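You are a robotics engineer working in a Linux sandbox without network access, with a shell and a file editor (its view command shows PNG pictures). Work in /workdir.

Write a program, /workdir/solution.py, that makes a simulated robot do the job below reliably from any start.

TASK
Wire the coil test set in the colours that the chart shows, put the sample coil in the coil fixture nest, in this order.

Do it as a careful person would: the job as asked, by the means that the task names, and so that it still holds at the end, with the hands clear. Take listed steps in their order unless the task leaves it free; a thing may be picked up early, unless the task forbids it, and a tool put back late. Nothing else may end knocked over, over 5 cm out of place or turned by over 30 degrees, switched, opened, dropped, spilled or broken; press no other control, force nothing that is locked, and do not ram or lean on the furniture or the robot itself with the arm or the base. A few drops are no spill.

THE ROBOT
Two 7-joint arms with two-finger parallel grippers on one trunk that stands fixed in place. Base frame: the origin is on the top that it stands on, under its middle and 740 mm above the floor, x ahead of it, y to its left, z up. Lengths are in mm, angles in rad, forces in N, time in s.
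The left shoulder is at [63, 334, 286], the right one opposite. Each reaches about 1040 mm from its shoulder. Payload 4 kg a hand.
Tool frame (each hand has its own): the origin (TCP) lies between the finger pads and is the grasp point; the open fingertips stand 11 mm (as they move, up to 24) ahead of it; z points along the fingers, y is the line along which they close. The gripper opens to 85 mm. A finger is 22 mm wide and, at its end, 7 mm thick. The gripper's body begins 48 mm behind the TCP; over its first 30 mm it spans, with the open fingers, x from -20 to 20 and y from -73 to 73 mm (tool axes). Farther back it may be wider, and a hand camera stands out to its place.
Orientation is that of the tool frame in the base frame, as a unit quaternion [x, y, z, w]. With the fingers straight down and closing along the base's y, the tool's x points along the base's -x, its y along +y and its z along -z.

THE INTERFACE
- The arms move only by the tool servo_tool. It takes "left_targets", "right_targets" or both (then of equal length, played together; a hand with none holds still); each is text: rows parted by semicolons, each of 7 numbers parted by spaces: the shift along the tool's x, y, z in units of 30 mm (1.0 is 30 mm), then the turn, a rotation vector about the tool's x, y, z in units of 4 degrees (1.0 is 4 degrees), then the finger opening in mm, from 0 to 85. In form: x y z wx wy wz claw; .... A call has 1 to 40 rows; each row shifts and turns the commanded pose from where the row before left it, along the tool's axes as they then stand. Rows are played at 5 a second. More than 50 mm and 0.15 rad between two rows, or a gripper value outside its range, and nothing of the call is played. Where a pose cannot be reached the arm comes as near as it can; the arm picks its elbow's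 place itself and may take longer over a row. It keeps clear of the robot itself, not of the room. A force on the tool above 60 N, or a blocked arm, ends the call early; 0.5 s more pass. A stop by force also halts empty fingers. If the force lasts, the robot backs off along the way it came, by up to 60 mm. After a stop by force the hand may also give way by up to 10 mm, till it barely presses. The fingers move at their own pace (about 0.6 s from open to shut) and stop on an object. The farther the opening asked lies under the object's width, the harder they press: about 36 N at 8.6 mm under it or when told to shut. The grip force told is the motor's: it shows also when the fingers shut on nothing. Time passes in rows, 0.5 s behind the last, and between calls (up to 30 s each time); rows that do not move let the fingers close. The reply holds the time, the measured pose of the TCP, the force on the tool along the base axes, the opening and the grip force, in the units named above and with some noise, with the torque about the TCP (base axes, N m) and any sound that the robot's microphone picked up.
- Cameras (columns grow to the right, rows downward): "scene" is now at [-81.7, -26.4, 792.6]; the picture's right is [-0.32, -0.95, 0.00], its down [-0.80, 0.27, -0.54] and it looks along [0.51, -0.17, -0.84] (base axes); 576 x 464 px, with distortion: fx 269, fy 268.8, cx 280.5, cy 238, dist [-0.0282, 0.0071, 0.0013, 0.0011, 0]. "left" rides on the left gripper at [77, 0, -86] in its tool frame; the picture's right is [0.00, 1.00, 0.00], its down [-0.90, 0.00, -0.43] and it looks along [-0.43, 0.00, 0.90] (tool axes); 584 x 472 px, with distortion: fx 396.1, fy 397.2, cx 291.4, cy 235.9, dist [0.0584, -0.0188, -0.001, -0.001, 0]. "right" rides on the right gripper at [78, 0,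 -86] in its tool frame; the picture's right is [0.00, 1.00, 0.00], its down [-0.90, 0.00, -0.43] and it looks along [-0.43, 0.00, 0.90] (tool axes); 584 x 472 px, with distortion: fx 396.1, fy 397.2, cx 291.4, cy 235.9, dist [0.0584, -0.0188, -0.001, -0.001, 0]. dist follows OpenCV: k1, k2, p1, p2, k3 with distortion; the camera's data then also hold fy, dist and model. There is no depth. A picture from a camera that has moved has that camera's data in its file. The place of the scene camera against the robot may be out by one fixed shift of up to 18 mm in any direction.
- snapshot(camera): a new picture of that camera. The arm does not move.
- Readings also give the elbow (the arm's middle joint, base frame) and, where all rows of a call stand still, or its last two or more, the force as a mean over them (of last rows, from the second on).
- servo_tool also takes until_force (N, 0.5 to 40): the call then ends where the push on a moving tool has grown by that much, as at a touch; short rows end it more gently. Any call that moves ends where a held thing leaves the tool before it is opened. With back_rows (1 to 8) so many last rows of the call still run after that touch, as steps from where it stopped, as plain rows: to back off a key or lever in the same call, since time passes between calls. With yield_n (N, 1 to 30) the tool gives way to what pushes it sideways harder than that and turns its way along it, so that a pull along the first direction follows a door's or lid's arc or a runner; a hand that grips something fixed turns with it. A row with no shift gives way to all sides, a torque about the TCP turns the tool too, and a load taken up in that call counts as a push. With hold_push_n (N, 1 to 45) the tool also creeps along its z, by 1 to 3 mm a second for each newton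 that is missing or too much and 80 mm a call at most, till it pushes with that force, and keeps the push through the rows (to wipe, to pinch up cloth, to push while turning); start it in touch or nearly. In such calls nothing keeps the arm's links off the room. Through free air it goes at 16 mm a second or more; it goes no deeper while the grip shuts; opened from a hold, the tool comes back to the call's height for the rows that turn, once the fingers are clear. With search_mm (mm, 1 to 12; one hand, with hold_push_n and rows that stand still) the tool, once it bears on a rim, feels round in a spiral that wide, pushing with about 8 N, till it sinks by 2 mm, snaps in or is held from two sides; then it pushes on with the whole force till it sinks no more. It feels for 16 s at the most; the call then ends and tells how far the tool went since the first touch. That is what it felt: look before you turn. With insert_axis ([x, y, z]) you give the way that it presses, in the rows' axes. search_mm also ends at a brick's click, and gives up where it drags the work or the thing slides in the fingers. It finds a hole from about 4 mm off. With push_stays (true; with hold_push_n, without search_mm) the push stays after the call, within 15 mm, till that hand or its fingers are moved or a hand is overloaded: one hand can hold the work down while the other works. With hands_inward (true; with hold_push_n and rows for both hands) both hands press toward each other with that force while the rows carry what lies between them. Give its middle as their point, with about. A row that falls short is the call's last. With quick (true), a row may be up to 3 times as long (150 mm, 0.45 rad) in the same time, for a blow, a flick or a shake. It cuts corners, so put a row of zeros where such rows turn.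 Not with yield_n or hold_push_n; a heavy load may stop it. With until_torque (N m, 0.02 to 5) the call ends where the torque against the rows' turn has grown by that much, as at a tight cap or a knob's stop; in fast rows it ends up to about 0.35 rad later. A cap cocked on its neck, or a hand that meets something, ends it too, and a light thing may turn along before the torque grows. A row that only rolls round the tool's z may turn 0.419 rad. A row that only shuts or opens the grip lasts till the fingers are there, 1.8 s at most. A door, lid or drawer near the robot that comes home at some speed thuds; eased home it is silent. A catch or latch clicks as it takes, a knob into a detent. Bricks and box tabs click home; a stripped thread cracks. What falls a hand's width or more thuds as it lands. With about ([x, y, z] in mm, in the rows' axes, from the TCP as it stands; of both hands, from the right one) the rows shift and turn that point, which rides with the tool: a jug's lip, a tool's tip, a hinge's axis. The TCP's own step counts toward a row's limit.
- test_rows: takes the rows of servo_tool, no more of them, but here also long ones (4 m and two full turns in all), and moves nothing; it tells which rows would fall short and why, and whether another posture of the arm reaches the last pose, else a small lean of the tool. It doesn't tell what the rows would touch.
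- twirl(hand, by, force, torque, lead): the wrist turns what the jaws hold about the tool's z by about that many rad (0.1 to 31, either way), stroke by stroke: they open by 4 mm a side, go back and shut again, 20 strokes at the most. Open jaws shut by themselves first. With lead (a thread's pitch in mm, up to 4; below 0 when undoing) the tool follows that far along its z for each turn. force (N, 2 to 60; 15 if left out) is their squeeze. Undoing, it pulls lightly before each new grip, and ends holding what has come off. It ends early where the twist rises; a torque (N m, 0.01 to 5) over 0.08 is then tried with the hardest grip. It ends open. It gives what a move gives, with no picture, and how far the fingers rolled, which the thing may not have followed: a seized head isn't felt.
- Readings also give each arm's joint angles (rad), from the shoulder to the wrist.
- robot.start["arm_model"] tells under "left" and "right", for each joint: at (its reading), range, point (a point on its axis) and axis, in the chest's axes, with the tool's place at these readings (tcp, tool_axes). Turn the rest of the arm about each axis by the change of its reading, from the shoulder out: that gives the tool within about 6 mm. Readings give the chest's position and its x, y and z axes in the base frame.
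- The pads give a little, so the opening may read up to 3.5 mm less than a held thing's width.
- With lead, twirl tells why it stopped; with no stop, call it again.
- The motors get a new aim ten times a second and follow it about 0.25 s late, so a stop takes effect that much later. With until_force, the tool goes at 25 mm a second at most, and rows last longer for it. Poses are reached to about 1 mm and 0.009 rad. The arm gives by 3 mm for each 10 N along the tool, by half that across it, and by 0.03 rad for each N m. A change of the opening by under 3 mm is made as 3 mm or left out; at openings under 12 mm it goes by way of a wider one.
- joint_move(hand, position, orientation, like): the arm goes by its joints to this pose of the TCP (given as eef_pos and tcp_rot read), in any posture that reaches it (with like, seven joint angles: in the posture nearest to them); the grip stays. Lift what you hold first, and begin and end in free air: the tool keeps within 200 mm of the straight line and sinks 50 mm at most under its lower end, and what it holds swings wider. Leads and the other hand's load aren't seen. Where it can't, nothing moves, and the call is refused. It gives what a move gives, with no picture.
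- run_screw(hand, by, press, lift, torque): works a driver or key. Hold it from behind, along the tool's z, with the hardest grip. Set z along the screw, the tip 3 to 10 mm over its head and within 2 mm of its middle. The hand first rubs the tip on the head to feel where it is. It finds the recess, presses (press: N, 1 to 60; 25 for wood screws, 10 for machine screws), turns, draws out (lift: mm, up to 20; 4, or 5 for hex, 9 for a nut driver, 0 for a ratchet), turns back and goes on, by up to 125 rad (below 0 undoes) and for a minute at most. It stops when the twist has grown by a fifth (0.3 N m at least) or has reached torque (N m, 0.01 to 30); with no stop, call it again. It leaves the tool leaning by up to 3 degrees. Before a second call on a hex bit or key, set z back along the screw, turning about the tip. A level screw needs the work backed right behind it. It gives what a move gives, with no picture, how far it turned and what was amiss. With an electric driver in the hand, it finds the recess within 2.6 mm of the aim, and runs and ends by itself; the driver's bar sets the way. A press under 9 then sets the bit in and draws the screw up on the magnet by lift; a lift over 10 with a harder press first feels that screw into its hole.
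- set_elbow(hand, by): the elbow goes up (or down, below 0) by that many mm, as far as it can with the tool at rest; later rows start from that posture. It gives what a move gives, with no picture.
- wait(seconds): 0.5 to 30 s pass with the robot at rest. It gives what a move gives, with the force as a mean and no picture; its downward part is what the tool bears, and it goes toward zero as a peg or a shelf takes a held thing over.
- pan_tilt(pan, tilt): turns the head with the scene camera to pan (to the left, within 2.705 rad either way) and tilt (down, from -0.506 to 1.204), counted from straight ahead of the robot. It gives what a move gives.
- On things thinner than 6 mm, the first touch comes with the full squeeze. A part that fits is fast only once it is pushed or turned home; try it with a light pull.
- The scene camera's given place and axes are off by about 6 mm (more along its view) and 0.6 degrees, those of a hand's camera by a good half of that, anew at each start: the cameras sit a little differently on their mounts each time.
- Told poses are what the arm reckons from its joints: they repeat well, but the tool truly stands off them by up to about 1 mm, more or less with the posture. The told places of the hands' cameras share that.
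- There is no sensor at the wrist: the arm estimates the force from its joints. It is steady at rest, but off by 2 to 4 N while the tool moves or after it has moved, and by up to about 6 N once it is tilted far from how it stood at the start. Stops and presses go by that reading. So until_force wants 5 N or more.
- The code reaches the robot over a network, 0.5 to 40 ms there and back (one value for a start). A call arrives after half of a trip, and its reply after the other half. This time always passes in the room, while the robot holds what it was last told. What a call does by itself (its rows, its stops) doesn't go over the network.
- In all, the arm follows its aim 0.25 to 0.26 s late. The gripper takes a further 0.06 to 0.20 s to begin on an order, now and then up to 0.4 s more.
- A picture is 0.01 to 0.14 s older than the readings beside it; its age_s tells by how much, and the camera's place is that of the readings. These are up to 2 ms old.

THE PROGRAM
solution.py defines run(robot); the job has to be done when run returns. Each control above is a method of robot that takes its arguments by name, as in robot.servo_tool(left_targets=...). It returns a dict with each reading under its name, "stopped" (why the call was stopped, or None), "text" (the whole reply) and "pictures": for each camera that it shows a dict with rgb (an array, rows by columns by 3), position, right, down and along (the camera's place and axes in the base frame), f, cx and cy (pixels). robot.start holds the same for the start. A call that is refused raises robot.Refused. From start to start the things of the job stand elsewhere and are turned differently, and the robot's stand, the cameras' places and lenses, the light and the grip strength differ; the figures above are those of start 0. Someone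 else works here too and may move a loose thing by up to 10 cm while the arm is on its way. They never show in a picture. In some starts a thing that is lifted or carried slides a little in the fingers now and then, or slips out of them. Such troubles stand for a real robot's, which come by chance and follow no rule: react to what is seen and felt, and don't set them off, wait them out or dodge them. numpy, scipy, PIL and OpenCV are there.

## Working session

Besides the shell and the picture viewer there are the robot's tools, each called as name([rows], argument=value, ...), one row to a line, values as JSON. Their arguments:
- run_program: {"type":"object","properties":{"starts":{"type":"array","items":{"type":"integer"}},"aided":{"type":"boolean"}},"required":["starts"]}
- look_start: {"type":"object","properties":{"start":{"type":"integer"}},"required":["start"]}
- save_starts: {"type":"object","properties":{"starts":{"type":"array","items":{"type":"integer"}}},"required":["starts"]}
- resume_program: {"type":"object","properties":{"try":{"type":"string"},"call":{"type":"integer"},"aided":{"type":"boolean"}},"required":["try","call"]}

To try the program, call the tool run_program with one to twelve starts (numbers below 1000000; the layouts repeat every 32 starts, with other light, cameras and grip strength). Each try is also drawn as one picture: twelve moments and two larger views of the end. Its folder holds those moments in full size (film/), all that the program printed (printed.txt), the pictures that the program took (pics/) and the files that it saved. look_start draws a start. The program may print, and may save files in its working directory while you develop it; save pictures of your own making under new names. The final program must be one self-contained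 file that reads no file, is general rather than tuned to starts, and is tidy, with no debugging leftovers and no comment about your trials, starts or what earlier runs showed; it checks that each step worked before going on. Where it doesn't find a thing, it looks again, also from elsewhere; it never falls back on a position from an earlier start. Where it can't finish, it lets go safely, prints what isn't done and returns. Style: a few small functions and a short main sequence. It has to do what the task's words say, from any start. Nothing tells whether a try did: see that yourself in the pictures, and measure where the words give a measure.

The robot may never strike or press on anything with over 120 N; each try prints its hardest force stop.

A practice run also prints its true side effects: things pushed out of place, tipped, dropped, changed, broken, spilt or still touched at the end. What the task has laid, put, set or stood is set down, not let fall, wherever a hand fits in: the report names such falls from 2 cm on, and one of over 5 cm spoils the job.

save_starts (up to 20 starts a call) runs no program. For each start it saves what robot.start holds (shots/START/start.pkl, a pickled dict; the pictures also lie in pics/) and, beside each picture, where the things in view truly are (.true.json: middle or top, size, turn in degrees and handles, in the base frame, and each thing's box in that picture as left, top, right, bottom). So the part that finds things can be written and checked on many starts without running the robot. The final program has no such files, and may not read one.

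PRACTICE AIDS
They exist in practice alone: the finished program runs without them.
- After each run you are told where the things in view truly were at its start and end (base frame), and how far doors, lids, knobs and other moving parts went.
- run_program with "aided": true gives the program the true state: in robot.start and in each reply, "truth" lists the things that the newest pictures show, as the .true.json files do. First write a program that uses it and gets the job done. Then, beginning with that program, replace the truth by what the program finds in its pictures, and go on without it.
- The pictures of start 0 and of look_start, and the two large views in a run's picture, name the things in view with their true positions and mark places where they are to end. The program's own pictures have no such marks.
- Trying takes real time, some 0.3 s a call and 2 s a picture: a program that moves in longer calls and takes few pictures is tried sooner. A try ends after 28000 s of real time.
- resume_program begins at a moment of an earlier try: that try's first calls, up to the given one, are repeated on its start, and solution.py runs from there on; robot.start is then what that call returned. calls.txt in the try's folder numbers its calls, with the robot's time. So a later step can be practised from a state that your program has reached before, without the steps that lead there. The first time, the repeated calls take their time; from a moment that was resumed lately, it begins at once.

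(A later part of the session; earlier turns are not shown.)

```bash
cd /workdir; cat final_030.py | head -420
```

```text
"""Wires the coil test set as its chart shows, then puts the sample coil in the fixture's nest.

The arm on the side of the leads does the work. Places are given in the bench frame: x runs along
the row of sockets from left to right, y points into the sockets, z is the height over the bench.
"""
from dataclasses import dataclass, replace
from functools import cache, cached_property
from itertools import combinations, permutations, product, starmap, takewhile

import cv2
import numpy as np
from scipy import ndimage
from scipy.optimize import least_squares, minimize
from scipy.spatial.transform import Rotation

UP = np.array([0.0, 0.0, 1.0])
INWARD = np.array([0.0, 1.0, 0.0])
COLOURS = ("red", "yellow", "green", "blue", "black")
HUES = {"red": 0.0, "yellow": 48.0, "green": 133.0, "blue": 220.0}
CASE_TOP = 64.0  # height of the instruments
OPEN = 85.0
SHUT = 0.0
TRAVEL_Z = 170.0  # the empty hand changes its posture at this height or above


class Unfinished(Exception):
    """The job can't be taken any further."""


# ---------------------------------------------------------------- geometry

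def vec(*values):
    return np.array(values, float)


def norm(vector):
    return np.linalg.norm(vector, axis=-1)


def turn(vector):
    """Rotation matrix of a rotation vector."""
    return cv2.Rodrigues(np.asarray(vector, float))[0]


def turn_between(first, second):
    """Rotation vector, in the first frame's axes, that leads to the second frame."""
    return Rotation.from_matrix(first.T @ second).as_rotvec()


def level(heading):
    return vec(np.cos(heading), np.sin(heading), 0.0)


def heading_of(vector):
    return np.arctan2(vector[1], vector[0])


def wrap(angle, period=2 * np.pi):
    return (angle + period / 2) % period - period / 2


def disc(diameter):
    return cv2.getStructuringElement(cv2.MORPH_ELLIPSE, (diameter, diameter))


def opened(mask, diameter):
    return cv2.morphologyEx(mask.astype(np.uint8), cv2.MORPH_OPEN, disc(diameter)) > 0


def grown(mask, diameter):
    return cv2.dilate(mask.astype(np.uint8), disc(diameter)) > 0


def largest_blob(mask):
    labels, count = ndimage.label(mask)
    return labels == 1 + np.argmax(np.bincount(labels.ravel())[1:]) if count else mask


def attitude(heading, lean=0.0, roll=0.0, flipped=False):
    """Tool axes with the fingers down, leaning forward along a heading and rolled about it (rad).

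    The camera is behind the fingers and looks ahead; flipped, it is ahead and looks back.
    """
    ahead = level(heading)
    z = np.sin(lean) * ahead - np.cos(lean) * UP
    x = (np.cos(lean) * ahead + np.sin(lean) * UP) * (1 if flipped else -1)
    return turn(roll * ahead) @ np.column_stack([x, np.cross(z, x), z])


@dataclass
class Pose:
    at: np.ndarray
    axes: np.ndarray

    def __call__(self, points):
        """Points of this frame, in the outer frame."""
        return self.at + np.asarray(points, float) @ self.axes.T

    def __matmul__(self, other):
        return Pose(self(other.at), self.axes @ other.axes)

    def __add__(self, shift):
        return Pose(self.at + shift, self.axes)

    def __sub__(self, shift):
        return self + -shift

    def inverse(self):
        return Pose(-self.at @ self.axes, self.axes.T)

    def toward(self, other, share):
        return Pose(self.at + share * (other.at - self.at),
                    self.axes @ turn(share * turn_between(self.axes, other.axes)))

    def at_height(self, z):
        return self + (z - self.at[2]) * UP


def small_move(values):
    """Pose of a shift (mm) followed by a rotation vector."""
    return Pose(np.asarray(values[:3], float), turn(values[3:6]))


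def lattice(*values):
    """All points whose coordinates are taken from the given lists."""
    return np.array(list(product(*values)), float)


def circle(radius, z, count=36):
    return np.array([radius * level(2 * np.pi * k / count) + z * UP for k in range(count)])


def cylinder(radius, low, high):
    return np.vstack([circle(radius, low), circle(radius, high)])


def climb(score, start, steps):
    """The values near `start` with the highest score."""
    best = vec(*start)
    for scale in (1.0, 0.5):
        simplex = np.vstack([best, best + scale * np.diag(steps)])
        best = minimize(lambda values: -score(values), best, method="Nelder-Mead",
                        options=dict(initial_simplex=simplex, xatol=0.02, fatol=1e-4, maxfev=250)).x
    return best


class Grid:
    """A raster on a plane: a corner, and the steps from column to column and from row to row."""

    def __init__(self, corner, across, down, columns, rows):
        self.corner, self.across, self.down = vec(*corner), vec(*across), vec(*down)
        self.shape, self.step = (int(rows), int(columns)), norm(self.across)

    @classmethod
    def flat(cls, low, high, z, step):
        return cls((low[0], low[1], z), (step, 0, 0), (0, step, 0),
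                   (high[0] - low[0]) / step, (high[1] - low[1]) / step)

    def point(self, row, column):
        return self.corner + np.multiply.outer(row, self.down) + np.multiply.outer(column, self.across)

    def points(self):
        return self.point(*np.indices(self.shape))

    def cells(self, points):
        """Row and column indices of the cells nearest to the points."""
        offset = (np.asarray(points) - self.corner) / self.step ** 2
        return tuple(np.clip(np.rint(offset @ axis).astype(int), 0, size - 1)
                     for axis, size in zip((self.down, self.across), self.shape))


class View:
    """A picture with the pose of its camera, and the pixels that are left out of account."""

    def __init__(self, picture, camera, hidden=None):
        self.picture, self.camera, self.rgb = picture, camera, picture["rgb"]
        self.hidden = np.zeros(self.rgb.shape[:2], bool) if hidden is None else hidden

    def without(self, mask):
        return View(self.picture, self.camera, self.hidden | mask)

    def project(self, points):
        local = self.camera.inverse()(points)
        flat = np.clip(local[..., :2] / np.maximum(local[..., 2:], 1.0), -1.5, 1.5)
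        x, y, pic = flat[..., 0], flat[..., 1], self.picture
        k1, k2, p1, p2, k3 = pic.get("dist", np.zeros(5))
        r2 = x * x + y * y
        gain = 1 + r2 * (k1 + r2 * (k2 + r2 * k3))
        column = x * gain + 2 * p1 * x * y + p2 * (r2 + 2 * x * x)
        row = y * gain + 2 * p2 * x * y + p1 * (r2 + 2 * y * y)
        return np.stack([pic["cx"] + pic["f"] * column, pic["cy"] + pic.get("fy", pic["f"]) * row], -1)

    def sample(self, image, points):
        """Values of a picture-sized image at a list or raster of points in space; 0 outside the picture."""
        pixels = np.float32(self.project(points))
        values = cv2.remap(np.asarray(image, np.float32), pixels.reshape(-1, *pixels.shape[-2:]), None,
                           cv2.INTER_LINEAR)
        return values.reshape(pixels.shape[:-1] + image.shape[2:])

    def sees(self, points):
        return self.sample(self.free, points) > 0.99

    def rays(self):
        """The direction in which each pixel looks."""
        pic = self.picture
        lens = np.array([[pic["f"], 0, pic["cx"]], [0, pic.get("fy", pic["f"]), pic["cy"]], [0, 0, 1]])
        pixels = np.float32(np.indices(self.hidden.shape)[::-1].reshape(2, -1).T)
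        flat = cv2.undistortPoints(pixels[:, None], lens, vec(*pic.get("dist", np.zeros(5))))
        return np.insert(flat.reshape(*self.hidden.shape, 2), 2, 1.0, axis=-1) @ self.camera.axes.T

    def box(self, low, high):
        """Mask of the pixels that show an upright box."""
        spans = (np.array([low, high]) - self.camera.at)[:, None, None] / (self.rays() + 1e-9)
        return np.maximum(spans.min(0).max(-1), 0) < spans.max(0).min(-1)

    def outline(self, points):
        """Mask of the pixels covered by the convex hull of some points in space."""
        mask = np.zeros(self.rgb.shape[:2], np.uint8)
        cv2.fillConvexPoly(mask, cv2.convexHull(np.rint(self.project(points)).astype(np.int32)), 1)
        return mask > 0

    @cached_property
    def free(self):
        return np.float32(~self.hidden)

    @cached_property
    def hsv(self):
        """Hue, saturation and value, with the grey parts made neutral and of value 1."""
        rgb = cv2.GaussianBlur(np.float32(self.rgb), (0, 0), 0.7)
        grey = (np.ptp(rgb, axis=-1) < 0.27 * rgb.max(-1)) & (rgb.max(-1) > 45) & ~self.hidden
        rgb /= np.median(rgb[grey], axis=0) if grey.any() else 100.0
        return cv2.split(cv2.cvtColor(rgb, cv2.COLOR_RGB2HSV))

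    @cached_property
    def shade(self):
        """The brightness against that of the surroundings."""
        levels = np.uint8(np.clip(100 * np.where(self.hidden, 1.0, self.hsv[2]), 5, 255))
        window = int(24 * self.picture["f"] / max(self.camera.at[2], 100)) | 1  # 96 mm of the bench
        around = cv2.blur(np.float32(cv2.medianBlur(levels[::4, ::4].copy(), window)), (3, 3))
        return 100 * self.hsv[2] / cv2.resize(around, levels.shape[::-1])

    @cached_property
    def inks(self):
        """For each colour, how strongly each pixel shows it, from 0 to 1."""
        hue, saturation, value = self.hsv
        vivid = np.clip(np.minimum(saturation / 0.5 - 0.35, saturation * value / 0.35), 0, 1)
        inks = {colour: vivid * np.clip(3.5 - np.abs(wrap(hue - own, 360)) / 7, 0, 1) for colour, own in HUES.items()}
        inks["black"] = np.clip((0.85 - self.shade) / 0.5, 0, 1) * np.clip(1 - 2 * cv2.dilate(vivid, disc(3)), 0, 1)
        return {colour: ink * self.free for colour, ink in inks.items()}

    @cached_property
    def slopes(self):
        """The direction in which the picture grows brighter at each pixel; short where it is plain."""
        slopes = np.dstack(np.gradient(np.log(cv2.GaussianBlur(np.float32(self.rgb.max(-1)), (0, 0), 1.5) + 10)))
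        return slopes / (norm(slopes)[..., None] + 0.03)

    @cached_property
    def uncovered(self):
        """For each colour, how far each pixel is neither hidden nor taken by a thing of another colour."""
        others = {colour: sum(self.inks[other] for other in HUES if other != colour) for colour in COLOURS}
        return {colour: self.free * np.clip(1 - 2 * cv2.dilate(ink, disc(3)), 0, 1) for colour, ink in others.items()}


def camera_of(picture):
    return Pose(vec(*picture["position"]), np.column_stack([picture[k] for k in ("right", "down", "along")]))


# ---------------------------------------------------------------- the arm

UPPER_ARM, FOREARM, WRIST_TO_TCP = 421.0, 314.5, 309.5
JOINT_LIMITS = vec(2.9, 2.1, 2.6, 2.47, 2.5, 1.95, 2.9)  # a little inside the true ones
SWIVELS = np.radians(np.arange(-60, 61, 10))
HAND_CORNERS = np.vstack([lattice((0,), (-25, 25), (20,)), lattice((0,), (-65, 0, 65), (-60,)), (95, 0, -90)])
FINGER_HALF_WIDTH = 11.0
FINGER_THICKNESS = 7.5
# Sections through a finger and its links: distance from the tip, half width, thickness.
FINGER_SECTIONS = ((0, 11, 7.5), (18, 11, 8.5), (30, 12, 17), (42, 14, 28), (52, 19, 33))


def tip_reach(opening):
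    """How far the fingertips stand ahead of the TCP at an opening."""
    return np.sqrt(57.5 ** 2 - (opening / 2 - 5.7) ** 2) - 33.2


def finger_sections(opening, side):
    """Corners of each section through one finger, in tool axes."""
    return [lattice((-half, half), (side * opening / 2, side * (opening / 2 + thick)),
                        (tip_reach(opening) - back,)) for back, half, thick in FINGER_SECTIONS]


@cache
def hand_points(opening):
    """Points on the outside of the fingers, the gripper's body and the camera, in tool axes."""
    parts = []
    for side in (-1, 1):
        sections = finger_sections(opening, side) + [lattice((-19, 19), (side * 20, side * 67), (-66,))]
        parts += [a + share * (b - a) for a, b in zip(sections, sections[1:]) for share in (0, 0.33, 0.67)]
    parts.append(lattice((-20, 0, 20), (-67, -33, 0, 33, 67), (-66, -85)))
    parts.append(lattice((-40, 0, 40), (-44, 0, 44), (-85, -140)))
    parts.append(lattice((60, 96), (-22, 0, 22), (-78, -115)))
    return np.vstack(parts)


def wrist_in_front(tool):
    """Whether the wrist keeps clear of the chart behind the instruments."""
    return tool((0, 0, -WRIST_TO_TCP))[1] < 130


def euler_zyz(matrices):
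    """Angles of z-y-z turns, the middle one positive, for a stack of rotation matrices."""
    return (np.arctan2(matrices[:, 1, 2], matrices[:, 0, 2]), np.arccos(np.clip(matrices[:, 2, 2], -1, 1)),
            np.arctan2(matrices[:, 2, 1], -matrices[:, 2, 0]))


def postures(shoulder, mirror, pose):
    """Joint angles that reach a pose (base frame) for each swivel of the elbow, and the strain of each."""
    line = pose((0, 0, -WRIST_TO_TCP)) - shoulder
    span = norm(line)
    if not 230 < span < UPPER_ARM + FOREARM - 5:
        return np.zeros((len(SWIVELS), 7)), np.full(len(SWIVELS), np.inf)
    line = line / span
    side = np.cross(UP, line) / norm(np.cross(UP, line))
    hinge = np.outer(np.cos(SWIVELS), side) + np.outer(np.sin(SWIVELS), np.cross(line, side))
    rise = np.arccos((UPPER_ARM ** 2 + span ** 2 - FOREARM ** 2) / (2 * UPPER_ARM * span))
    upper = np.cos(rise) * line + np.sin(rise) * np.cross(line, hinge)
    fore = (span * line - UPPER_ARM * upper) / FOREARM
    q1, q2, q3 = euler_zyz(np.stack([np.cross(hinge, upper), hinge, upper], -1))
    back = np.abs(q3) > 2.0
    q1, q2, q3 = wrap(q1 + np.pi * back), np.where(back, -q2, q2), wrap(q3 + np.pi * back)
    q4 = np.arccos(np.sum(upper * fore, -1))
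    q5, q6, q7 = euler_zyz(np.stack([np.cross(hinge, fore), hinge, fore], 1) @ (pose.axes * (-1, -1, 1)))
    joints = np.column_stack([mirror * q1, q2, -mirror * q3, q4, -mirror * q5, q6, -mirror * q7])
    margins = np.column_stack([JOINT_LIMITS - np.abs(joints), q6 - 0.25, upper[:, 2] + 0.15])
    sag = np.clip((0.35 - upper[:, 2]) / 0.3, 0, None)  # the elbow should stay high over the bench
    recline = np.clip((-0.3 - q2) / 0.2, 0, None)  # from far back it finds no good way forward again
    strain = SWIVELS ** 2 + sag ** 2 + recline ** 2 + np.sum(np.clip(1 - margins / 0.3, 0, None) ** 2, -1)
    return joints, np.where(margins.min(-1) < 0, np.inf, strain)


class Hand:
    """One arm with its gripper and camera. Poses are given in `frame`."""

    def __init__(self, robot, side, frame):
        self.robot, self.side, self.frame = robot, side, frame
        self.mount = small_move(np.zeros(6))  # the camera's true seat against the told one
        self.reading, self.claw = robot.start, OPEN
        self.tints = []  # the median colour of each picture taken
        self.aim = self.pose
        self.told_seat = (frame @ self.pose).inverse() @ camera_of(robot.start["pictures"][side])
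        joint = vec(*robot.start["arm_model"][side]["point"][0]) + robot.start["chest position"]
        self.foot, self.shoulder = joint * (1, 1, 0), vec(joint[0], joint[1], robot.start["chest position"][2])

    def read(self, name):
        return self.reading[f"{self.side}_{name}"]

    @property
    def pose(self):
        told = Pose(vec(*self.read("eef_pos")), Rotation.from_quat(self.read("tcp_rot")).as_matrix())
        return self.frame.inverse() @ told

    @property
    def width(self):
        return self.read("gripper_width")

    @property
    def force(self):
        return vec(*self.reading.get(f"{self.side}_mean force", self.read("force"))) @ self.frame.axes

    def heard(self, sound):
        return sound in self.reading.get("heard", "")

    def shift_frame(self, change):
        self.frame, self.aim = self.frame @ change, change.inverse() @ self.aim

    def plan(self, *poses):
        """The strain of passing through some poses, and the best joint angles for the first."""
        total, first, last = 0.0, None, None
        for pose in poses:
            joints, strain = postures(self.shoulder, 1 if self.side == "right" else -1, self.frame @ pose)
            corners = (self.frame @ pose)(HAND_CORNERS) - self.foot
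            if np.any(norm(corners[:, :2]) < np.where(corners[:, 2] > 180, 90, 60)):  # the arm's own column
                strain += np.inf
            if last is not None:
                strain = np.where(np.abs(joints - last)[:, [0, 4, 6]].max(-1) < 2.2, strain, np.inf)
            last = joints[np.argmin(strain)]
            total, first = max(total, strain.min()), last if first is None else first
            if total == np.inf:
                break
        return total, first

    def rows(self, poses, step):
        """Rows that lead from the present aim through the poses, `step` mm at a time at most."""
        rows, last = [], self.aim
        for pose in poses:
            spin = turn_between(last.axes, pose.axes)
            count = int(np.ceil(max(norm(pose.at - last.at) / step, norm(spin) / min(0.14, step / 200), 0.5)))
            for k in range(count):
                shift = (pose.at - last.at) @ last.toward(pose, k / count).axes
                rows.append([*shift / count / 30, *spin / count / np.radians(4), self.claw])
            last = pose
        return rows

    def targets(self, rows):
        return {f"{self.side}_targets": "; ".join(" ".join(f"{v:.4f}" for v in row) for row in rows)}

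    def play(self, rows, **options):
        """Play rows; False if the call was stopped or fell short."""
        for first in range(0, len(rows), 40):
            self.reading = self.robot.servo_tool(**self.targets(rows[first:first + 40]), **options)
            if self.reading["stopped"] or "out of reach" in self.reading["text"]:
                self.aim = self.pose
                return False
        return True

    def arrived(self, pose):
        return norm(self.pose.at - pose.at) < 4 and norm(turn_between(self.pose.axes, pose.axes)) < 0.04

    def move(self, *poses, step=40.0, **options):
        """Go through the poses on straight lines; True if nothing cut the move short."""
        if not self.play(self.rows(poses, step) + [[0] * 6 + [self.claw]] * 2, **options):
```

```bash
cd /workdir; sed -n 420,900p final_030.py
```

```text
        if not self.play(self.rows(poses, step) + [[0] * 6 + [self.claw]] * 2, **options):
            return self.arrived(poses[-1]) and not options
        self.aim = poses[-1]
        return True

    def grip(self, opening):
        self.claw = opening
        self.play([[0] * 6 + [opening]])
        return self.width

    def swing(self, pose, joints):
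        """Go to a pose in free air by the joints, into the posture nearest to the given one."""
        goal = self.frame @ pose
        try:
            self.reading = self.robot.joint_move(
                hand=self.side, position=goal.at.tolist(), like=joints.tolist(),
                orientation=Rotation.from_matrix(goal.axes).as_quat().tolist())
        except self.robot.Refused:
            return False
        self.aim = pose if self.arrived(pose) else self.pose
        return self.arrived(pose)

    def travel(self, pose, joints=None):
        """Take the empty hand over everything on the bench to a pose, in a good posture."""
        joints = self.plan(pose)[1] if joints is None else joints
        if np.abs(joints - self.read("joint angles")).max() < 0.9 and min(self.aim.at[2], pose.at[2]) > 80:
            if self.move(pose):
                return True
        if self.aim.at[2] < TRAVEL_Z - 5:
            self.move(self.aim.at_height(TRAVEL_Z))
        inward = (self.frame.inverse()(self.foot) - pose.at) * (1, 1, 0)
        high = min((pose.at_height(max(pose.at[2], TRAVEL_Z)) + share * inward for share in (0, 0.04, 0.08)),
                   key=lambda place: self.plan(place)[0] == np.inf)
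        if self.swing(high, joints) or self.rest() and (self.swing(high, joints) or self.move(high)):
            return self.arrived(pose) or self.move(pose)
        return False

    def rest(self):
        """Go to a place in free air from which the arm can set out in any direction."""
        pose = self.frame.inverse() @ Pose(self.foot * (1, 0.85, 0) + (350, 0, 300),
                                           attitude(-np.sign(self.foot[1]) * np.pi / 2))
        return self.swing(pose, self.plan(pose)[1]) or self.move(pose)

    def look(self):
        """A picture, balanced so that the bench, which fills most pictures, is a plain grey."""
        picture = self.robot.snapshot(camera=self.side)["pictures"][self.side]
        camera = self.frame.inverse() @ camera_of(picture) @ self.mount
        fingers = self.finger_mask(View(picture, camera))
        self.tints.append(np.median(picture["rgb"][~fingers], axis=0))
        balanced = np.float32(100 * (picture["rgb"] / np.median(self.tints, axis=0)))
        return View(dict(picture, rgb=balanced), camera, fingers)

    def finger_mask(self, view):
        hidden = np.zeros(view.rgb.shape[:2], bool)
        for side in (-1, 1):
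            sections = finger_sections(self.width, side) + [lattice((-19, 19), (side * 20, side * 75), (-45,))]
            hidden |= view.outline(self.pose(np.vstack(sections[:3])))
            hidden |= view.outline(self.pose(np.vstack(sections[1:])))
        return grown(hidden, 9)

    def camera_seat(self):
        """The camera's pose in tool axes."""
        return self.told_seat @ self.mount

    def facing(self, point, axes, distance, dip=0.0):
        """The tool pose that shows a point at a distance, `dip` rad under the picture's middle."""
        return Pose(point - axes @ self.camera_seat()(distance * vec(0, np.sin(dip), np.cos(dip))), axes)

    def viewpoints(self, eye, point, headings):
        """Poses that show a point from a place, or from near that place, each with its cost and joint angles."""
        seat, sight = self.camera_seat(), (point - eye) / norm(point - eye)
        for heading, lean in product(np.radians(headings), np.radians(range(-70, 41, 11))):
            axes = attitude(heading, lean)
            ahead = axes @ seat.axes @ vec(0, -0.12, 0.99)
            off = np.arccos(np.clip(ahead @ sight, -1, 1))
            line = sight if off < 0.3 else ahead + 0.3 / off * (sight - ahead)
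            pose = Pose(point - norm(point - eye) * line / norm(line) - axes @ seat.at, axes)
            strain, joints = self.plan(pose)
            if strain < np.inf and pose(hand_points(self.claw))[:, 2].min() > 80 and wrist_in_front(pose):
                effort = 0.4 * np.abs(joints - self.read("joint angles")).max()
                yield strain + effort + off + 6 * max(off - 0.3, 0), pose, joints

    def look_from(self, eye, point, headings=range(0, 360, 30)):
        """A picture of a point from a place, or else from farther off; None if the arm gets to neither."""
        for stretch in (1.0, 1.25, 1.5):
            choices = self.viewpoints(point + stretch * (eye - point), point, headings)
            for _, pose, joints in sorted(choices, key=lambda choice: choice[0])[:3]:
                if self.travel(pose, joints):
                    return self.look()
        return None


# ---------------------------------------------------------------- the test set

FIXTURE_HALF_DEPTH = 55.0
SOCKET_COUNT = 10


def spot_layout(picture):
    """A rough bench frame from a scene picture: at the blue fixture's face, facing the chart."""
    view = View(picture, camera_of(picture))
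    points = Grid.flat((0, -640), (1100, 640), CASE_TOP, 4).points()
    flat = view.sample(view.rgb, points)
    red, green, blue = np.moveaxis(flat / np.median(flat[np.abs(points[..., 1]) < 300], axis=0), -1, 0)
    top = largest_blob(opened((blue > 1.5 * red + 0.05) & (blue > 1.15 * green), 3))
    if top.sum() < 450:
        return None
    middle = np.mean(np.percentile(points[top], (3, 97), axis=0), axis=0)
    printed = np.abs(np.gradient(np.log(green + 0.1), axis=1)) > 0.08  # the chart has many edges across the row
    beside = [np.all(np.abs(points - middle - (50, side * 250, 0)) < (220, 130, 1), -1) for side in (1, -1)]
    left, right = (printed[area].mean() for area in beside)
    if max(left, right) < 1.5 * min(left, right):
        return None
    axes = turn(UP * (0.0 if left > right else np.pi))
    return Pose(middle * (1, 1, 0) - FIXTURE_HALF_DEPTH * axes[:, 1], axes)


def find_layout(robot):
    frame = spot_layout(robot.start["pictures"]["scene"])
    for pan in (0.0, -0.4, 0.4):
        if frame is None:
            robot.pan_tilt(pan=pan, tilt=1.0)
            frame = spot_layout(robot.snapshot(camera="scene")["pictures"]["scene"])
    if frame is None:
        raise Unfinished("the test set wasn't found")
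    return frame


def park(hand):
    """Lift the spare hand over the chart to its own side, out of the other's way."""
    hand.move(hand.aim.at_height(440.0))
    place = hand.frame.inverse()(hand.foot + (260, 0, 440))
    if not hand.travel(min((Pose(place, attitude(heading, 0.2)) for heading in np.radians(range(0, 360, 45))),
                           key=lambda pose: hand.plan(pose)[0])):
        raise Unfinished("the spare hand is in the way")


def spot_sockets(view, face):
    """Pixels of the sockets (dark discs round a metal ring) on an upright plane near y = face."""
    grid = Grid((view.camera.at[0] - 320, face, 62), (0.5, 0, 0), (0, 0, -0.5), 1280, 128)
    radius = np.hypot(*(np.indices((49, 49)) - 24)) / 2
    pattern = np.clip(2 * (radius - 8.75), 0, 1) + 0.8 * np.clip(1.3 - 2 * np.abs(radius - 2.85), 0, 1)
    score = cv2.matchTemplate(view.sample(view.rgb.max(-1), grid.points()),
                              cv2.GaussianBlur(pattern.astype(np.float32), (0, 0), 1), cv2.TM_CCOEFF_NORMED)
    found = []
    for row, column in np.argwhere((score == cv2.dilate(score, disc(31)))[1:-1, 1:-1] & (score[1:-1, 1:-1] > 0.86)) + 1:
        down, across = score[row - 1:row + 2, column], score[row, column - 1:column + 2]
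        shift = [0.5 * (a - c) / (a - 2 * b + c - 1e-9) for a, b, c in (down, across)]
        point = grid.point(row + 24 + shift[0], column + 24 + shift[1])
        if view.sees(point + lattice((-9, 9), (0,), (-9, 9))).all():
            found.append(point)
    return found


def fit_sockets(hand, sightings, places):
    """Fit the row of sockets and the camera's seat to the sightings (told camera, picture, socket, pixel).

    Returns the row's frame, the sockets in that frame and the typical miss in pixels.
    """
    def unpack(values):
        row = Pose(vec(0, values[6], 0), turn(UP * values[7]))
        return row, np.column_stack([values[9:], np.zeros(len(places)), np.full(len(places), values[8])])

    def misses(values):
        row, sockets = unpack(values)
        seen = [View(picture, camera @ small_move(values)).project(row(sockets[index])) - pixel
                for camera, picture, index, pixel in sightings]
        return np.concatenate([*seen, values[:3] / 30, values[3:6] / 0.03, values[6:8] / (100, 0.2)])

    start = np.r_[np.zeros(6), np.mean(places, 0)[1], 0.0, np.mean(places, 0)[2], np.array(places)[:, 0]]
    fit = least_squares(misses, start, loss="soft_l1", f_scale=0.5, x_scale="jac")
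    hand.mount = small_move(fit.x)
    return (*unpack(fit.x), np.median(np.abs(fit.fun)))


def socket_viewpoints(hand):
    """Poses that show the instruments' faces: first from the front, then from all angles."""
    shots = [(0, 0, 30, 330), (0, 0, 42, 200), (-260, 0, 30, 330), (240, 0, 30, 330), (0, 0, 0, 190),
             (0, 45, 20, 220), (0, -45, 20, 220), (-330, 0, 20, 240), (200, 0, 20, 220),
             (-180, 0, 35, 380), (150, 0, 35, 380), (-380, 20, 25, 300), (330, -20, 25, 300)]
    for x, yaw, lean, distance in shots:
        poses = [hand.facing(vec(x, 0, 30), attitude(np.radians(90 + yaw), np.radians(lean), np.radians(roll)),
                             distance, dip=-0.05) for roll in (0, 15, -15, 30, -30)]
        costs = [hand.plan(pose)[0] + 0.3 * k for k, pose in enumerate(poses)]
        if min(costs) < np.inf:
            yield poses[np.argmin(costs)]


def find_sockets(hand):
    """Find all sockets, calibrate the hand's camera on them and set the bench frame by their row."""
    places, sightings = [], []
    for count, pose in enumerate(socket_viewpoints(hand), 1):
        if not hand.travel(pose):
            continue
        view = hand.look()
        for point in spot_sockets(view, np.mean(places, 0)[1] if places else 0.0):
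            gaps = [abs(point[0] - place[0]) for place in places]
            if not gaps or min(gaps) > 24:
                places.append(point)
            index = np.argmin([abs(point[0] - place[0]) for place in places])
            sightings.append((view.camera @ hand.mount.inverse(), view.picture, index, view.project(point)))
        if count < 2 or len(places) < 3:
            continue
        row, sockets, miss = fit_sockets(hand, sightings, places)
        places = list(row(sockets))
        sure = sockets[np.bincount([sighting[2] for sighting in sightings]) > (count < 11)]
        if count >= 9 and len(sure) == SOCKET_COUNT and miss < 0.6:
            hand.shift_frame(row)
            return sure[np.argsort(sure[:, 0])]
    raise Unfinished("the sockets weren't all found")


# ---------------------------------------------------------------- finding plugs

PLUG_HALF_WIDTH, PLUG_HALF_LENGTH, PIN_LENGTH = 6.5, 16.0, 16.0
CABLE_RADIUS = 2.0
PLUG_LINE = lattice((-20, 0, 18), (0,), (0,))
PLUG_FRONT = lattice(range(0, 35), (-2, 0, 2), (0,))
# Probes on a plug's outline, along it (toward the pin) and across it.
BODY = lattice(range(-14, 15, 2), (-4.5, -1.5, 1.5, 4.5))
FLANKS = lattice(range(-14, 15, 2), (-10.5, 10.5))
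TAIL = lattice(range(-32, -17, 2), (-1, 1))
SHOULDERS = lattice(range(-24, -17), (-6, 6))
PIN = lattice(range(19, 31), (0,))
PIN_FLANKS = lattice(range(19, 31), (-3.5, 3.5))
HALF_EDGE = np.array([(u, 6.9, 0, 1) for u in range(-12, 13, 2)]
                     + [(u, 6 + u / 8, 0, 1) for u in range(-25, -17)]
                     + [(14.6, 5.5, 0.7, 0.7), (-14.6, 5.5, -0.7, 0.7)] * 3 + [(16.3, 3.2, 1, 0), (16.3, 1, 1, 0)] * 2)
EDGE = np.vstack([HALF_EDGE, HALF_EDGE * (1, -1, 1, -1)])  # places on the edge, with the outward direction


@dataclass(eq=False)
class Plug:
    colour: str
    at: np.ndarray  # the middle of its body
    heading: float
    rise: float = 0.0
    score: float = 0.0

    @property
    def pose(self):
        """Its x points along the pin."""
        return Pose(self.at, turn(self.heading * UP) @ turn((0, -self.rise, 0)))


def probe(view, image, at, axis, probes):
    """Values of an image on the plane through a plug's axis that faces the camera; 0 where hidden."""
    across = np.cross(axis, at - view.camera.at)
    frame = np.stack(np.broadcast_arrays(axis, across / norm(across)[..., None]), -2)
    return view.sample(image, at[..., None, :] + probes @ frame)


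def pin_gleam(view, at, axis):
    ridge = probe(view, view.shade, at, axis, PIN) - probe(view, view.shade, at, axis, PIN_FLANKS).reshape(
        *np.broadcast_shapes(at.shape, axis.shape)[:-1], -1, 2).max(-1)
    return np.clip(ridge, -0.1, 0.5).mean(-1)


def share_of(view, colour, at, axis, probes, least=0.3):
    """The share of the probes in sight that show a colour; at least the share `least` counts as in sight."""
    ink, seen = (probe(view, image, at, axis, probes).mean(-1) for image in (view.inks[colour], view.free))
    return ink / np.maximum(seen, least)


def seated_likeness(view, colour, at):
    """Near 1 where a plug of this colour sits in a socket."""
    body, flanks, tail, shoulders = (share_of(view, colour, at, INWARD, probes, least) for probes, least in (
        (BODY, 0.4), (FLANKS, 0.3), (TAIL, 0.8), (SHOULDERS, 0.3)))
    return body - 0.6 * flanks + 0.35 * (tail - shoulders)


def loose_likeness(view, colour, at, axis):
    """Well over 1 where a plug of this colour lies so, also under another cable; less on bare cables."""
    ink, seen = (probe(view, image[colour], at, axis, BODY) for image in (view.inks, view.uncovered))
    full, seen = (values.reshape(*values.shape[:-1], -1, 4).min(-1).mean(-1) for values in (ink, seen))
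    beside = share_of(view, colour, at, axis, FLANKS) + share_of(view, colour, at, axis, PIN)
    full_where_seen = np.minimum(full / np.maximum(seen, 0.4), 1)
    return 1.15 * full + 0.5 * full_where_seen - 0.5 * beside + 0.9 * pin_gleam(view, at, axis)


def edge_contrast(view, plug, swell=0.0):
    """How well a plug's outline, widened by `swell` for the blur, follows the edges in a picture."""
    axis = plug.pose.axes[:, 0]
    image, gain = (view.shade, -2.0) if plug.colour == "black" else (view.inks[plug.colour], 1.0)
    inside, outside, beyond = (EDGE[:, :2] + (swell + out) * EDGE[:, 2:] for out in (-1.1, 1.1, 2.0))
    step = probe(view, image, plug.at, axis, inside) - probe(view, image, plug.at, axis, outside)
    seen = probe(view, view.free, plug.at, axis, beyond) > 0.99
    return np.mean(seen * np.clip(gain * step, -1, 1)) + 0.3 * pin_gleam(view, plug.at, axis)


def likeliest_plug(view, colour, point):
    """The best fit of a plug that lies near a point, in coarse steps and then in fine ones."""
    plug = Plug(colour, point, 0.0)
    for shifts, turns in ((np.arange(-12, 13, 4), range(0, 360, 15)), (np.arange(-3, 4, 1.5), range(-10, 11, 5))):
        places, headings = plug.at + lattice(shifts, shifts, (0,)), plug.heading + np.radians(turns)
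        scores = loose_likeness(view, colour, places[:, None], np.array([level(heading) for heading in headings]))
        place, heading = np.unravel_index(np.argmax(scores), scores.shape)
        plug = Plug(colour, places[place], headings[heading], score=scores.max())
    return plug


def spot_plugs(view, grid):
    """The plugs that a picture shows lying on a grid's plane."""
    found, points = [], grid.points()
    for colour in COLOURS:
        ink, seen = (view.sample(image[colour], points) for image in (view.inks, view.uncovered))
        near, wide = (cv2.GaussianBlur(ink, (0, 0), reach) / np.maximum(cv2.GaussianBlur(seen, (0, 0), reach), 0.7)
                      for reach in (5 / grid.step, 14 / grid.step))
        peaks = (near > 0.55) & (near - wide > 0.18) & (near == cv2.dilate(near, disc(int(24 / grid.step) | 1)))
        found += [likeliest_plug(view, colour, point) for point in points[peaks][np.argsort(-near[peaks])[:10]]]
    return [plug for plug in found if plug.score > 1.05 and view.sees(plug.pose(PLUG_LINE + 3 * UP)).all()]


def raised_guess(views, plug):
    """A plug's likeliest place, heading and rise over all pictures, also where it rests on other cables."""
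    turns = np.radians(lattice([*range(-20, 21, 5), *range(160, 201, 5)], (-24, -12, 0, 12, 24))) + (plug.heading, 0)
    axes = np.array([np.cos(rise) * level(heading) + np.sin(rise) * UP for heading, rise in turns])
    best = plug
    for z in PLUG_HALF_WIDTH + np.arange(0, 19, 3):
        places = Pose(plug.at * (1, 1, 0), plug.pose.axes)(lattice(range(-12, 13, 3), range(-6, 7, 2), (z,)))
        scores = np.mean([loose_likeness(view, plug.colour, places[:, None], axes) for view in views], axis=0)
        scores -= 0.004 * z + (np.abs(turns[:, 1]) > (z - 2) / 20)  # neither end can be under the bench
        place, way = np.unravel_index(np.argmax(scores), scores.shape)
        if best is plug or scores.max() > best.score:
            best = Plug(plug.colour, places[place], *turns[way], scores.max())
    return best


def fit_plug(views, plug):
    """Refine a plug's place, with its height and rise, from pictures taken from different places."""
    def placed(values):
        return replace(plug, at=values[:3], heading=values[3], rise=values[4])

    def score(values):
        doubt = (2e-3 * abs(values[2] - PLUG_HALF_WIDTH) + 0.3 * values[4] ** 2 + 0.01 * values[5] ** 2
                 + max(PLUG_HALF_WIDTH - values[2], 0))
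        return np.mean([edge_contrast(view, placed(values), values[5]) for view in views]) - doubt
    best = max((climb(score, (*guess.at, guess.heading, guess.rise, 0.2), (1.5, 1.5, 2.0, 0.07, 0.1, 0.4))
                for guess in (plug, raised_guess(views, plug))), key=score)
    if best[2] < PLUG_HALF_WIDTH + 3.2 and abs(best[4]) < 0.1:  # it lies flat on the bench
        best[2], best[4] = PLUG_HALF_WIDTH, 0.0
    return placed(best)


# ---------------------------------------------------------------- finding the coil and its nest

COIL_RADIUS, COIL_HEIGHT, COIL_PLATE = 17.7, 42.0, 12.0  # its square plate stands on short legs
COIL_MIDDLE = 25 * UP  # the middle of its winding
COIL_PARTS = (lattice((-15, 15), (-15, 15), (0, 7)), lattice((-18, 18), (-18, 18), (7, COIL_PLATE)),
              cylinder(16.5, COIL_PLATE, 37.5), cylinder(COIL_RADIUS, 39, COIL_HEIGHT))  # legs, plate, winding, top
NEST_FLOOR, NEST_RIM = 62.0, 74.0


def square(half, z):
    """Points along the sides of a square."""
    side = np.arange(-0.9, 1, 0.1)
    return np.vstack([lattice(side * half, (-half, half), (z,)), lattice((-half, half), side * half, (z,))])


def coil_hull(at, margin=0.0):
    return at + cylinder(COIL_RADIUS + margin, COIL_PLATE, COIL_HEIGHT)


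def coil_likeness(view, at):
    """Near 1 where the coil stands: a round black top, with its yellow winding seen under it."""
    top = np.vstack([circle(radius, COIL_HEIGHT) for radius in (9, 12, 15)])
    black, around = (view.sample(view.inks["black"], at + ring).mean() for ring in (top, circle(24, COIL_HEIGHT)))
    winding = view.outline(coil_hull(at, -2)) & ~view.outline(at + circle(COIL_RADIUS + 1, COIL_HEIGHT))
    yellow = (view.inks["yellow"][winding].sum() + 5) / (winding.sum() + 10)
    return black - around - 0.5 + min(yellow, 0.5)


def spot_coil(view, grid):
    """The likeliest place of the coil on a grid's plane, after its likeness."""
    ink = view.sample(view.inks["black"], grid.points() + COIL_HEIGHT * UP)
    near, wide = (cv2.GaussianBlur(ink, (0, 0), reach / grid.step) for reach in (9, 25))
    peaks = (near - wide > 0.25) & (near - wide == cv2.dilate(near - wide, disc(9)))
    places = [at + shift for at in grid.points()[peaks][:12] for shift in lattice(*[(-3, 0, 3)] * 2, (0,))]
    return max(((coil_likeness(view, at), at) for at in places), key=lambda pair: pair[0], default=(0.0, None))


def darkening(view, inside, outside):
    """How much darker the points inside an outline are than those outside, where both are seen."""
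    inner, outer = (np.minimum(view.sample(view.shade, points), 1) for points in (inside, outside))
    return np.mean((view.sees(inside) & view.sees(outside)) * (outer - inner))


def fit_coil(views, guess):
    """The coil's pose: its place by its round top, its turn by its square plate."""
    def top_fit(values):
        rings = [values + circle(COIL_RADIUS + out, COIL_HEIGHT, 72) for out in (-1.2, 1.2)]
        return np.mean([darkening(view, *rings) for view in views]) - 0.002 * (values[2] - guess[2]) ** 2

    def plate_fit(angle):
        sides = [Pose(at, turn(angle * UP))(square(18.7 + out, COIL_PLATE)) for out in (-1.5, 1.5)]
        return sum(darkening(view, *sides) for view in around)

    at = np.r_[climb(top_fit, guess, (2, 2, 2))[:2], guess[2]]
    around = [view.without(view.outline(coil_hull(at, 0.5))) for view in views]
    angles = np.radians(np.arange(90))
    scores = ndimage.gaussian_filter1d([plate_fit(angle) for angle in angles], 3, mode="wrap")
    return Pose(at, turn(angles[np.argmax(scores)] * UP))


def spot_winding(view, grid):
    """Where on a grid's plane a picture shows a patch of yellow as wide as the coil's side, or None."""
    yellow = view.sample(view.inks["yellow"], grid.points() + COIL_RADIUS * UP)
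    patch = largest_blob(opened(yellow > 0.5, int(20 / grid.step)))
    return grid.points()[patch].mean(0) if patch.any() else None


def side_likeness(view, coil):
    """Up to 1 where a picture shows the coil from the side in this pose."""
    legs, plate, winding, top = (view.outline(coil(part)) & ~view.hidden for part in COIL_PARTS)
    eye = coil.inverse()(view.camera.at)[2]
    winding &= ~(top & (eye > COIL_HEIGHT)) & ~(plate & (eye < COIL_PLATE))
    parts = (("yellow", winding), ("black", (legs | plate | top) & ~winding))
    area = (42 * view.picture["f"] / norm(coil(COIL_MIDDLE) - view.camera.at)) ** 2
    return sum(np.sum(2 * view.inks[colour][mask] - 1) for colour, mask in parts) / area


def fit_lying_coil(views, guesses):
    """The pose of the coil on its side near one of some places, or None."""
    def placed(z, x, y, heading, tilt):
        return Pose(vec(x, y, z + 18), turn(heading * UP) @ turn((0, tilt, 0))) @ Pose(-COIL_MIDDLE, np.eye(3))

    def score(coil):
        return np.mean([side_likeness(view, coil) for view in views])

    def refined(z, *start):
        return placed(z, *climb(lambda values: score(placed(z, *values)), start, (2, 2, 0.15, 0.1)))
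    starts = [(z, x, y, heading, np.pi / 2) for x, y, z in guesses for heading in np.radians(range(0, 360, 15))]
    best = max(starmap(refined, sorted(starts, key=lambda start: score(placed(*start)))[-4:]), key=score, default=None)
    return best if best and score(best) > 0.3 else None


def fit_nest(view, guess):
    """The middle of the nest's floor, found by its pale square rim; None if it isn't there."""
    grid = Grid.flat(guess - 60, guess + 60, NEST_RIM, 0.5)
    away = np.abs(np.indices((129, 129)) - 64).max(0) / 2
    pale = view.sample(view.rgb[..., 0], grid.points())
    score = cv2.matchTemplate(pale, np.float32(np.abs(away - 23) < 2.5), cv2.TM_CCOEFF_NORMED)
    row, column = np.unravel_index(np.argmax(score), score.shape)
    return grid.point(row + 64, column + 64) + (NEST_FLOOR - NEST_RIM) * UP if score.max() > 0.5 else None


# ---------------------------------------------------------------- reading the chart

def chart_colours(view):
    """The colours of the chart's row of dots from left to right, or None if they can't be read."""
    _, saturation, value = view.hsv
    inks = dict(view.inks, black=0.5 * (1 - saturation))
    marks = cv2.morphologyEx(value * (1 - saturation), cv2.MORPH_BLACKHAT, disc(25))
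    blots = cv2.morphologyEx(marks, cv2.MORPH_OPEN, disc(7))
    labels, count = ndimage.label((blots > 0.4) & (blots > 0.85 * cv2.dilate(blots, disc(11))) & ~view.hidden)
    dots = np.array(ndimage.center_of_mass(blots, labels, range(1, count + 1)))
    rightward = np.diff(view.project(view.camera((0, 0, 300)) + lattice((0, 10), (0,), (0,))), axis=0)[0, ::-1]
    for first, last in combinations(dots, 2):
        along = (last - first) / norm(last - first)
        row = dots[np.abs((dots - first) @ (along[1], -along[0])) < 3]
        if len(row) == SOCKET_COUNT and abs(along @ rightward) > 0.9 * norm(rightward):
            spots = np.rint(row[np.argsort(row @ rightward)]).astype(int)
            colours = [max(COLOURS, key=lambda colour: inks[colour][r - 2:r + 3, c - 2:c + 3].sum()) for r, c in spots]
            if all(colours.count(colour) == 2 for colour in COLOURS):
                return colours
    return None


# ---------------------------------------------------------------- what is on the bench

BENCH = Grid.flat((-640, -340), (640, 200), 4.0, 1.0)
STANDING, LYING = (Grid.flat((-620, -310), (620, 130), z, 2.0) for z in (0.0, PLUG_HALF_WIDTH))
ARM_FOOT_RADIUS, POLE_RADIUS = 52.0, 70.0
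BENCH_EDGE = -280.0
WORK_MIDDLE = vec(-80, -160, 0)
WORK_AREA = vec(-400, -262, 0), vec(400, -50, 0)  # corners of the part of the bench where plugs are laid


@dataclass
class TestSet:
    sockets: np.ndarray
```

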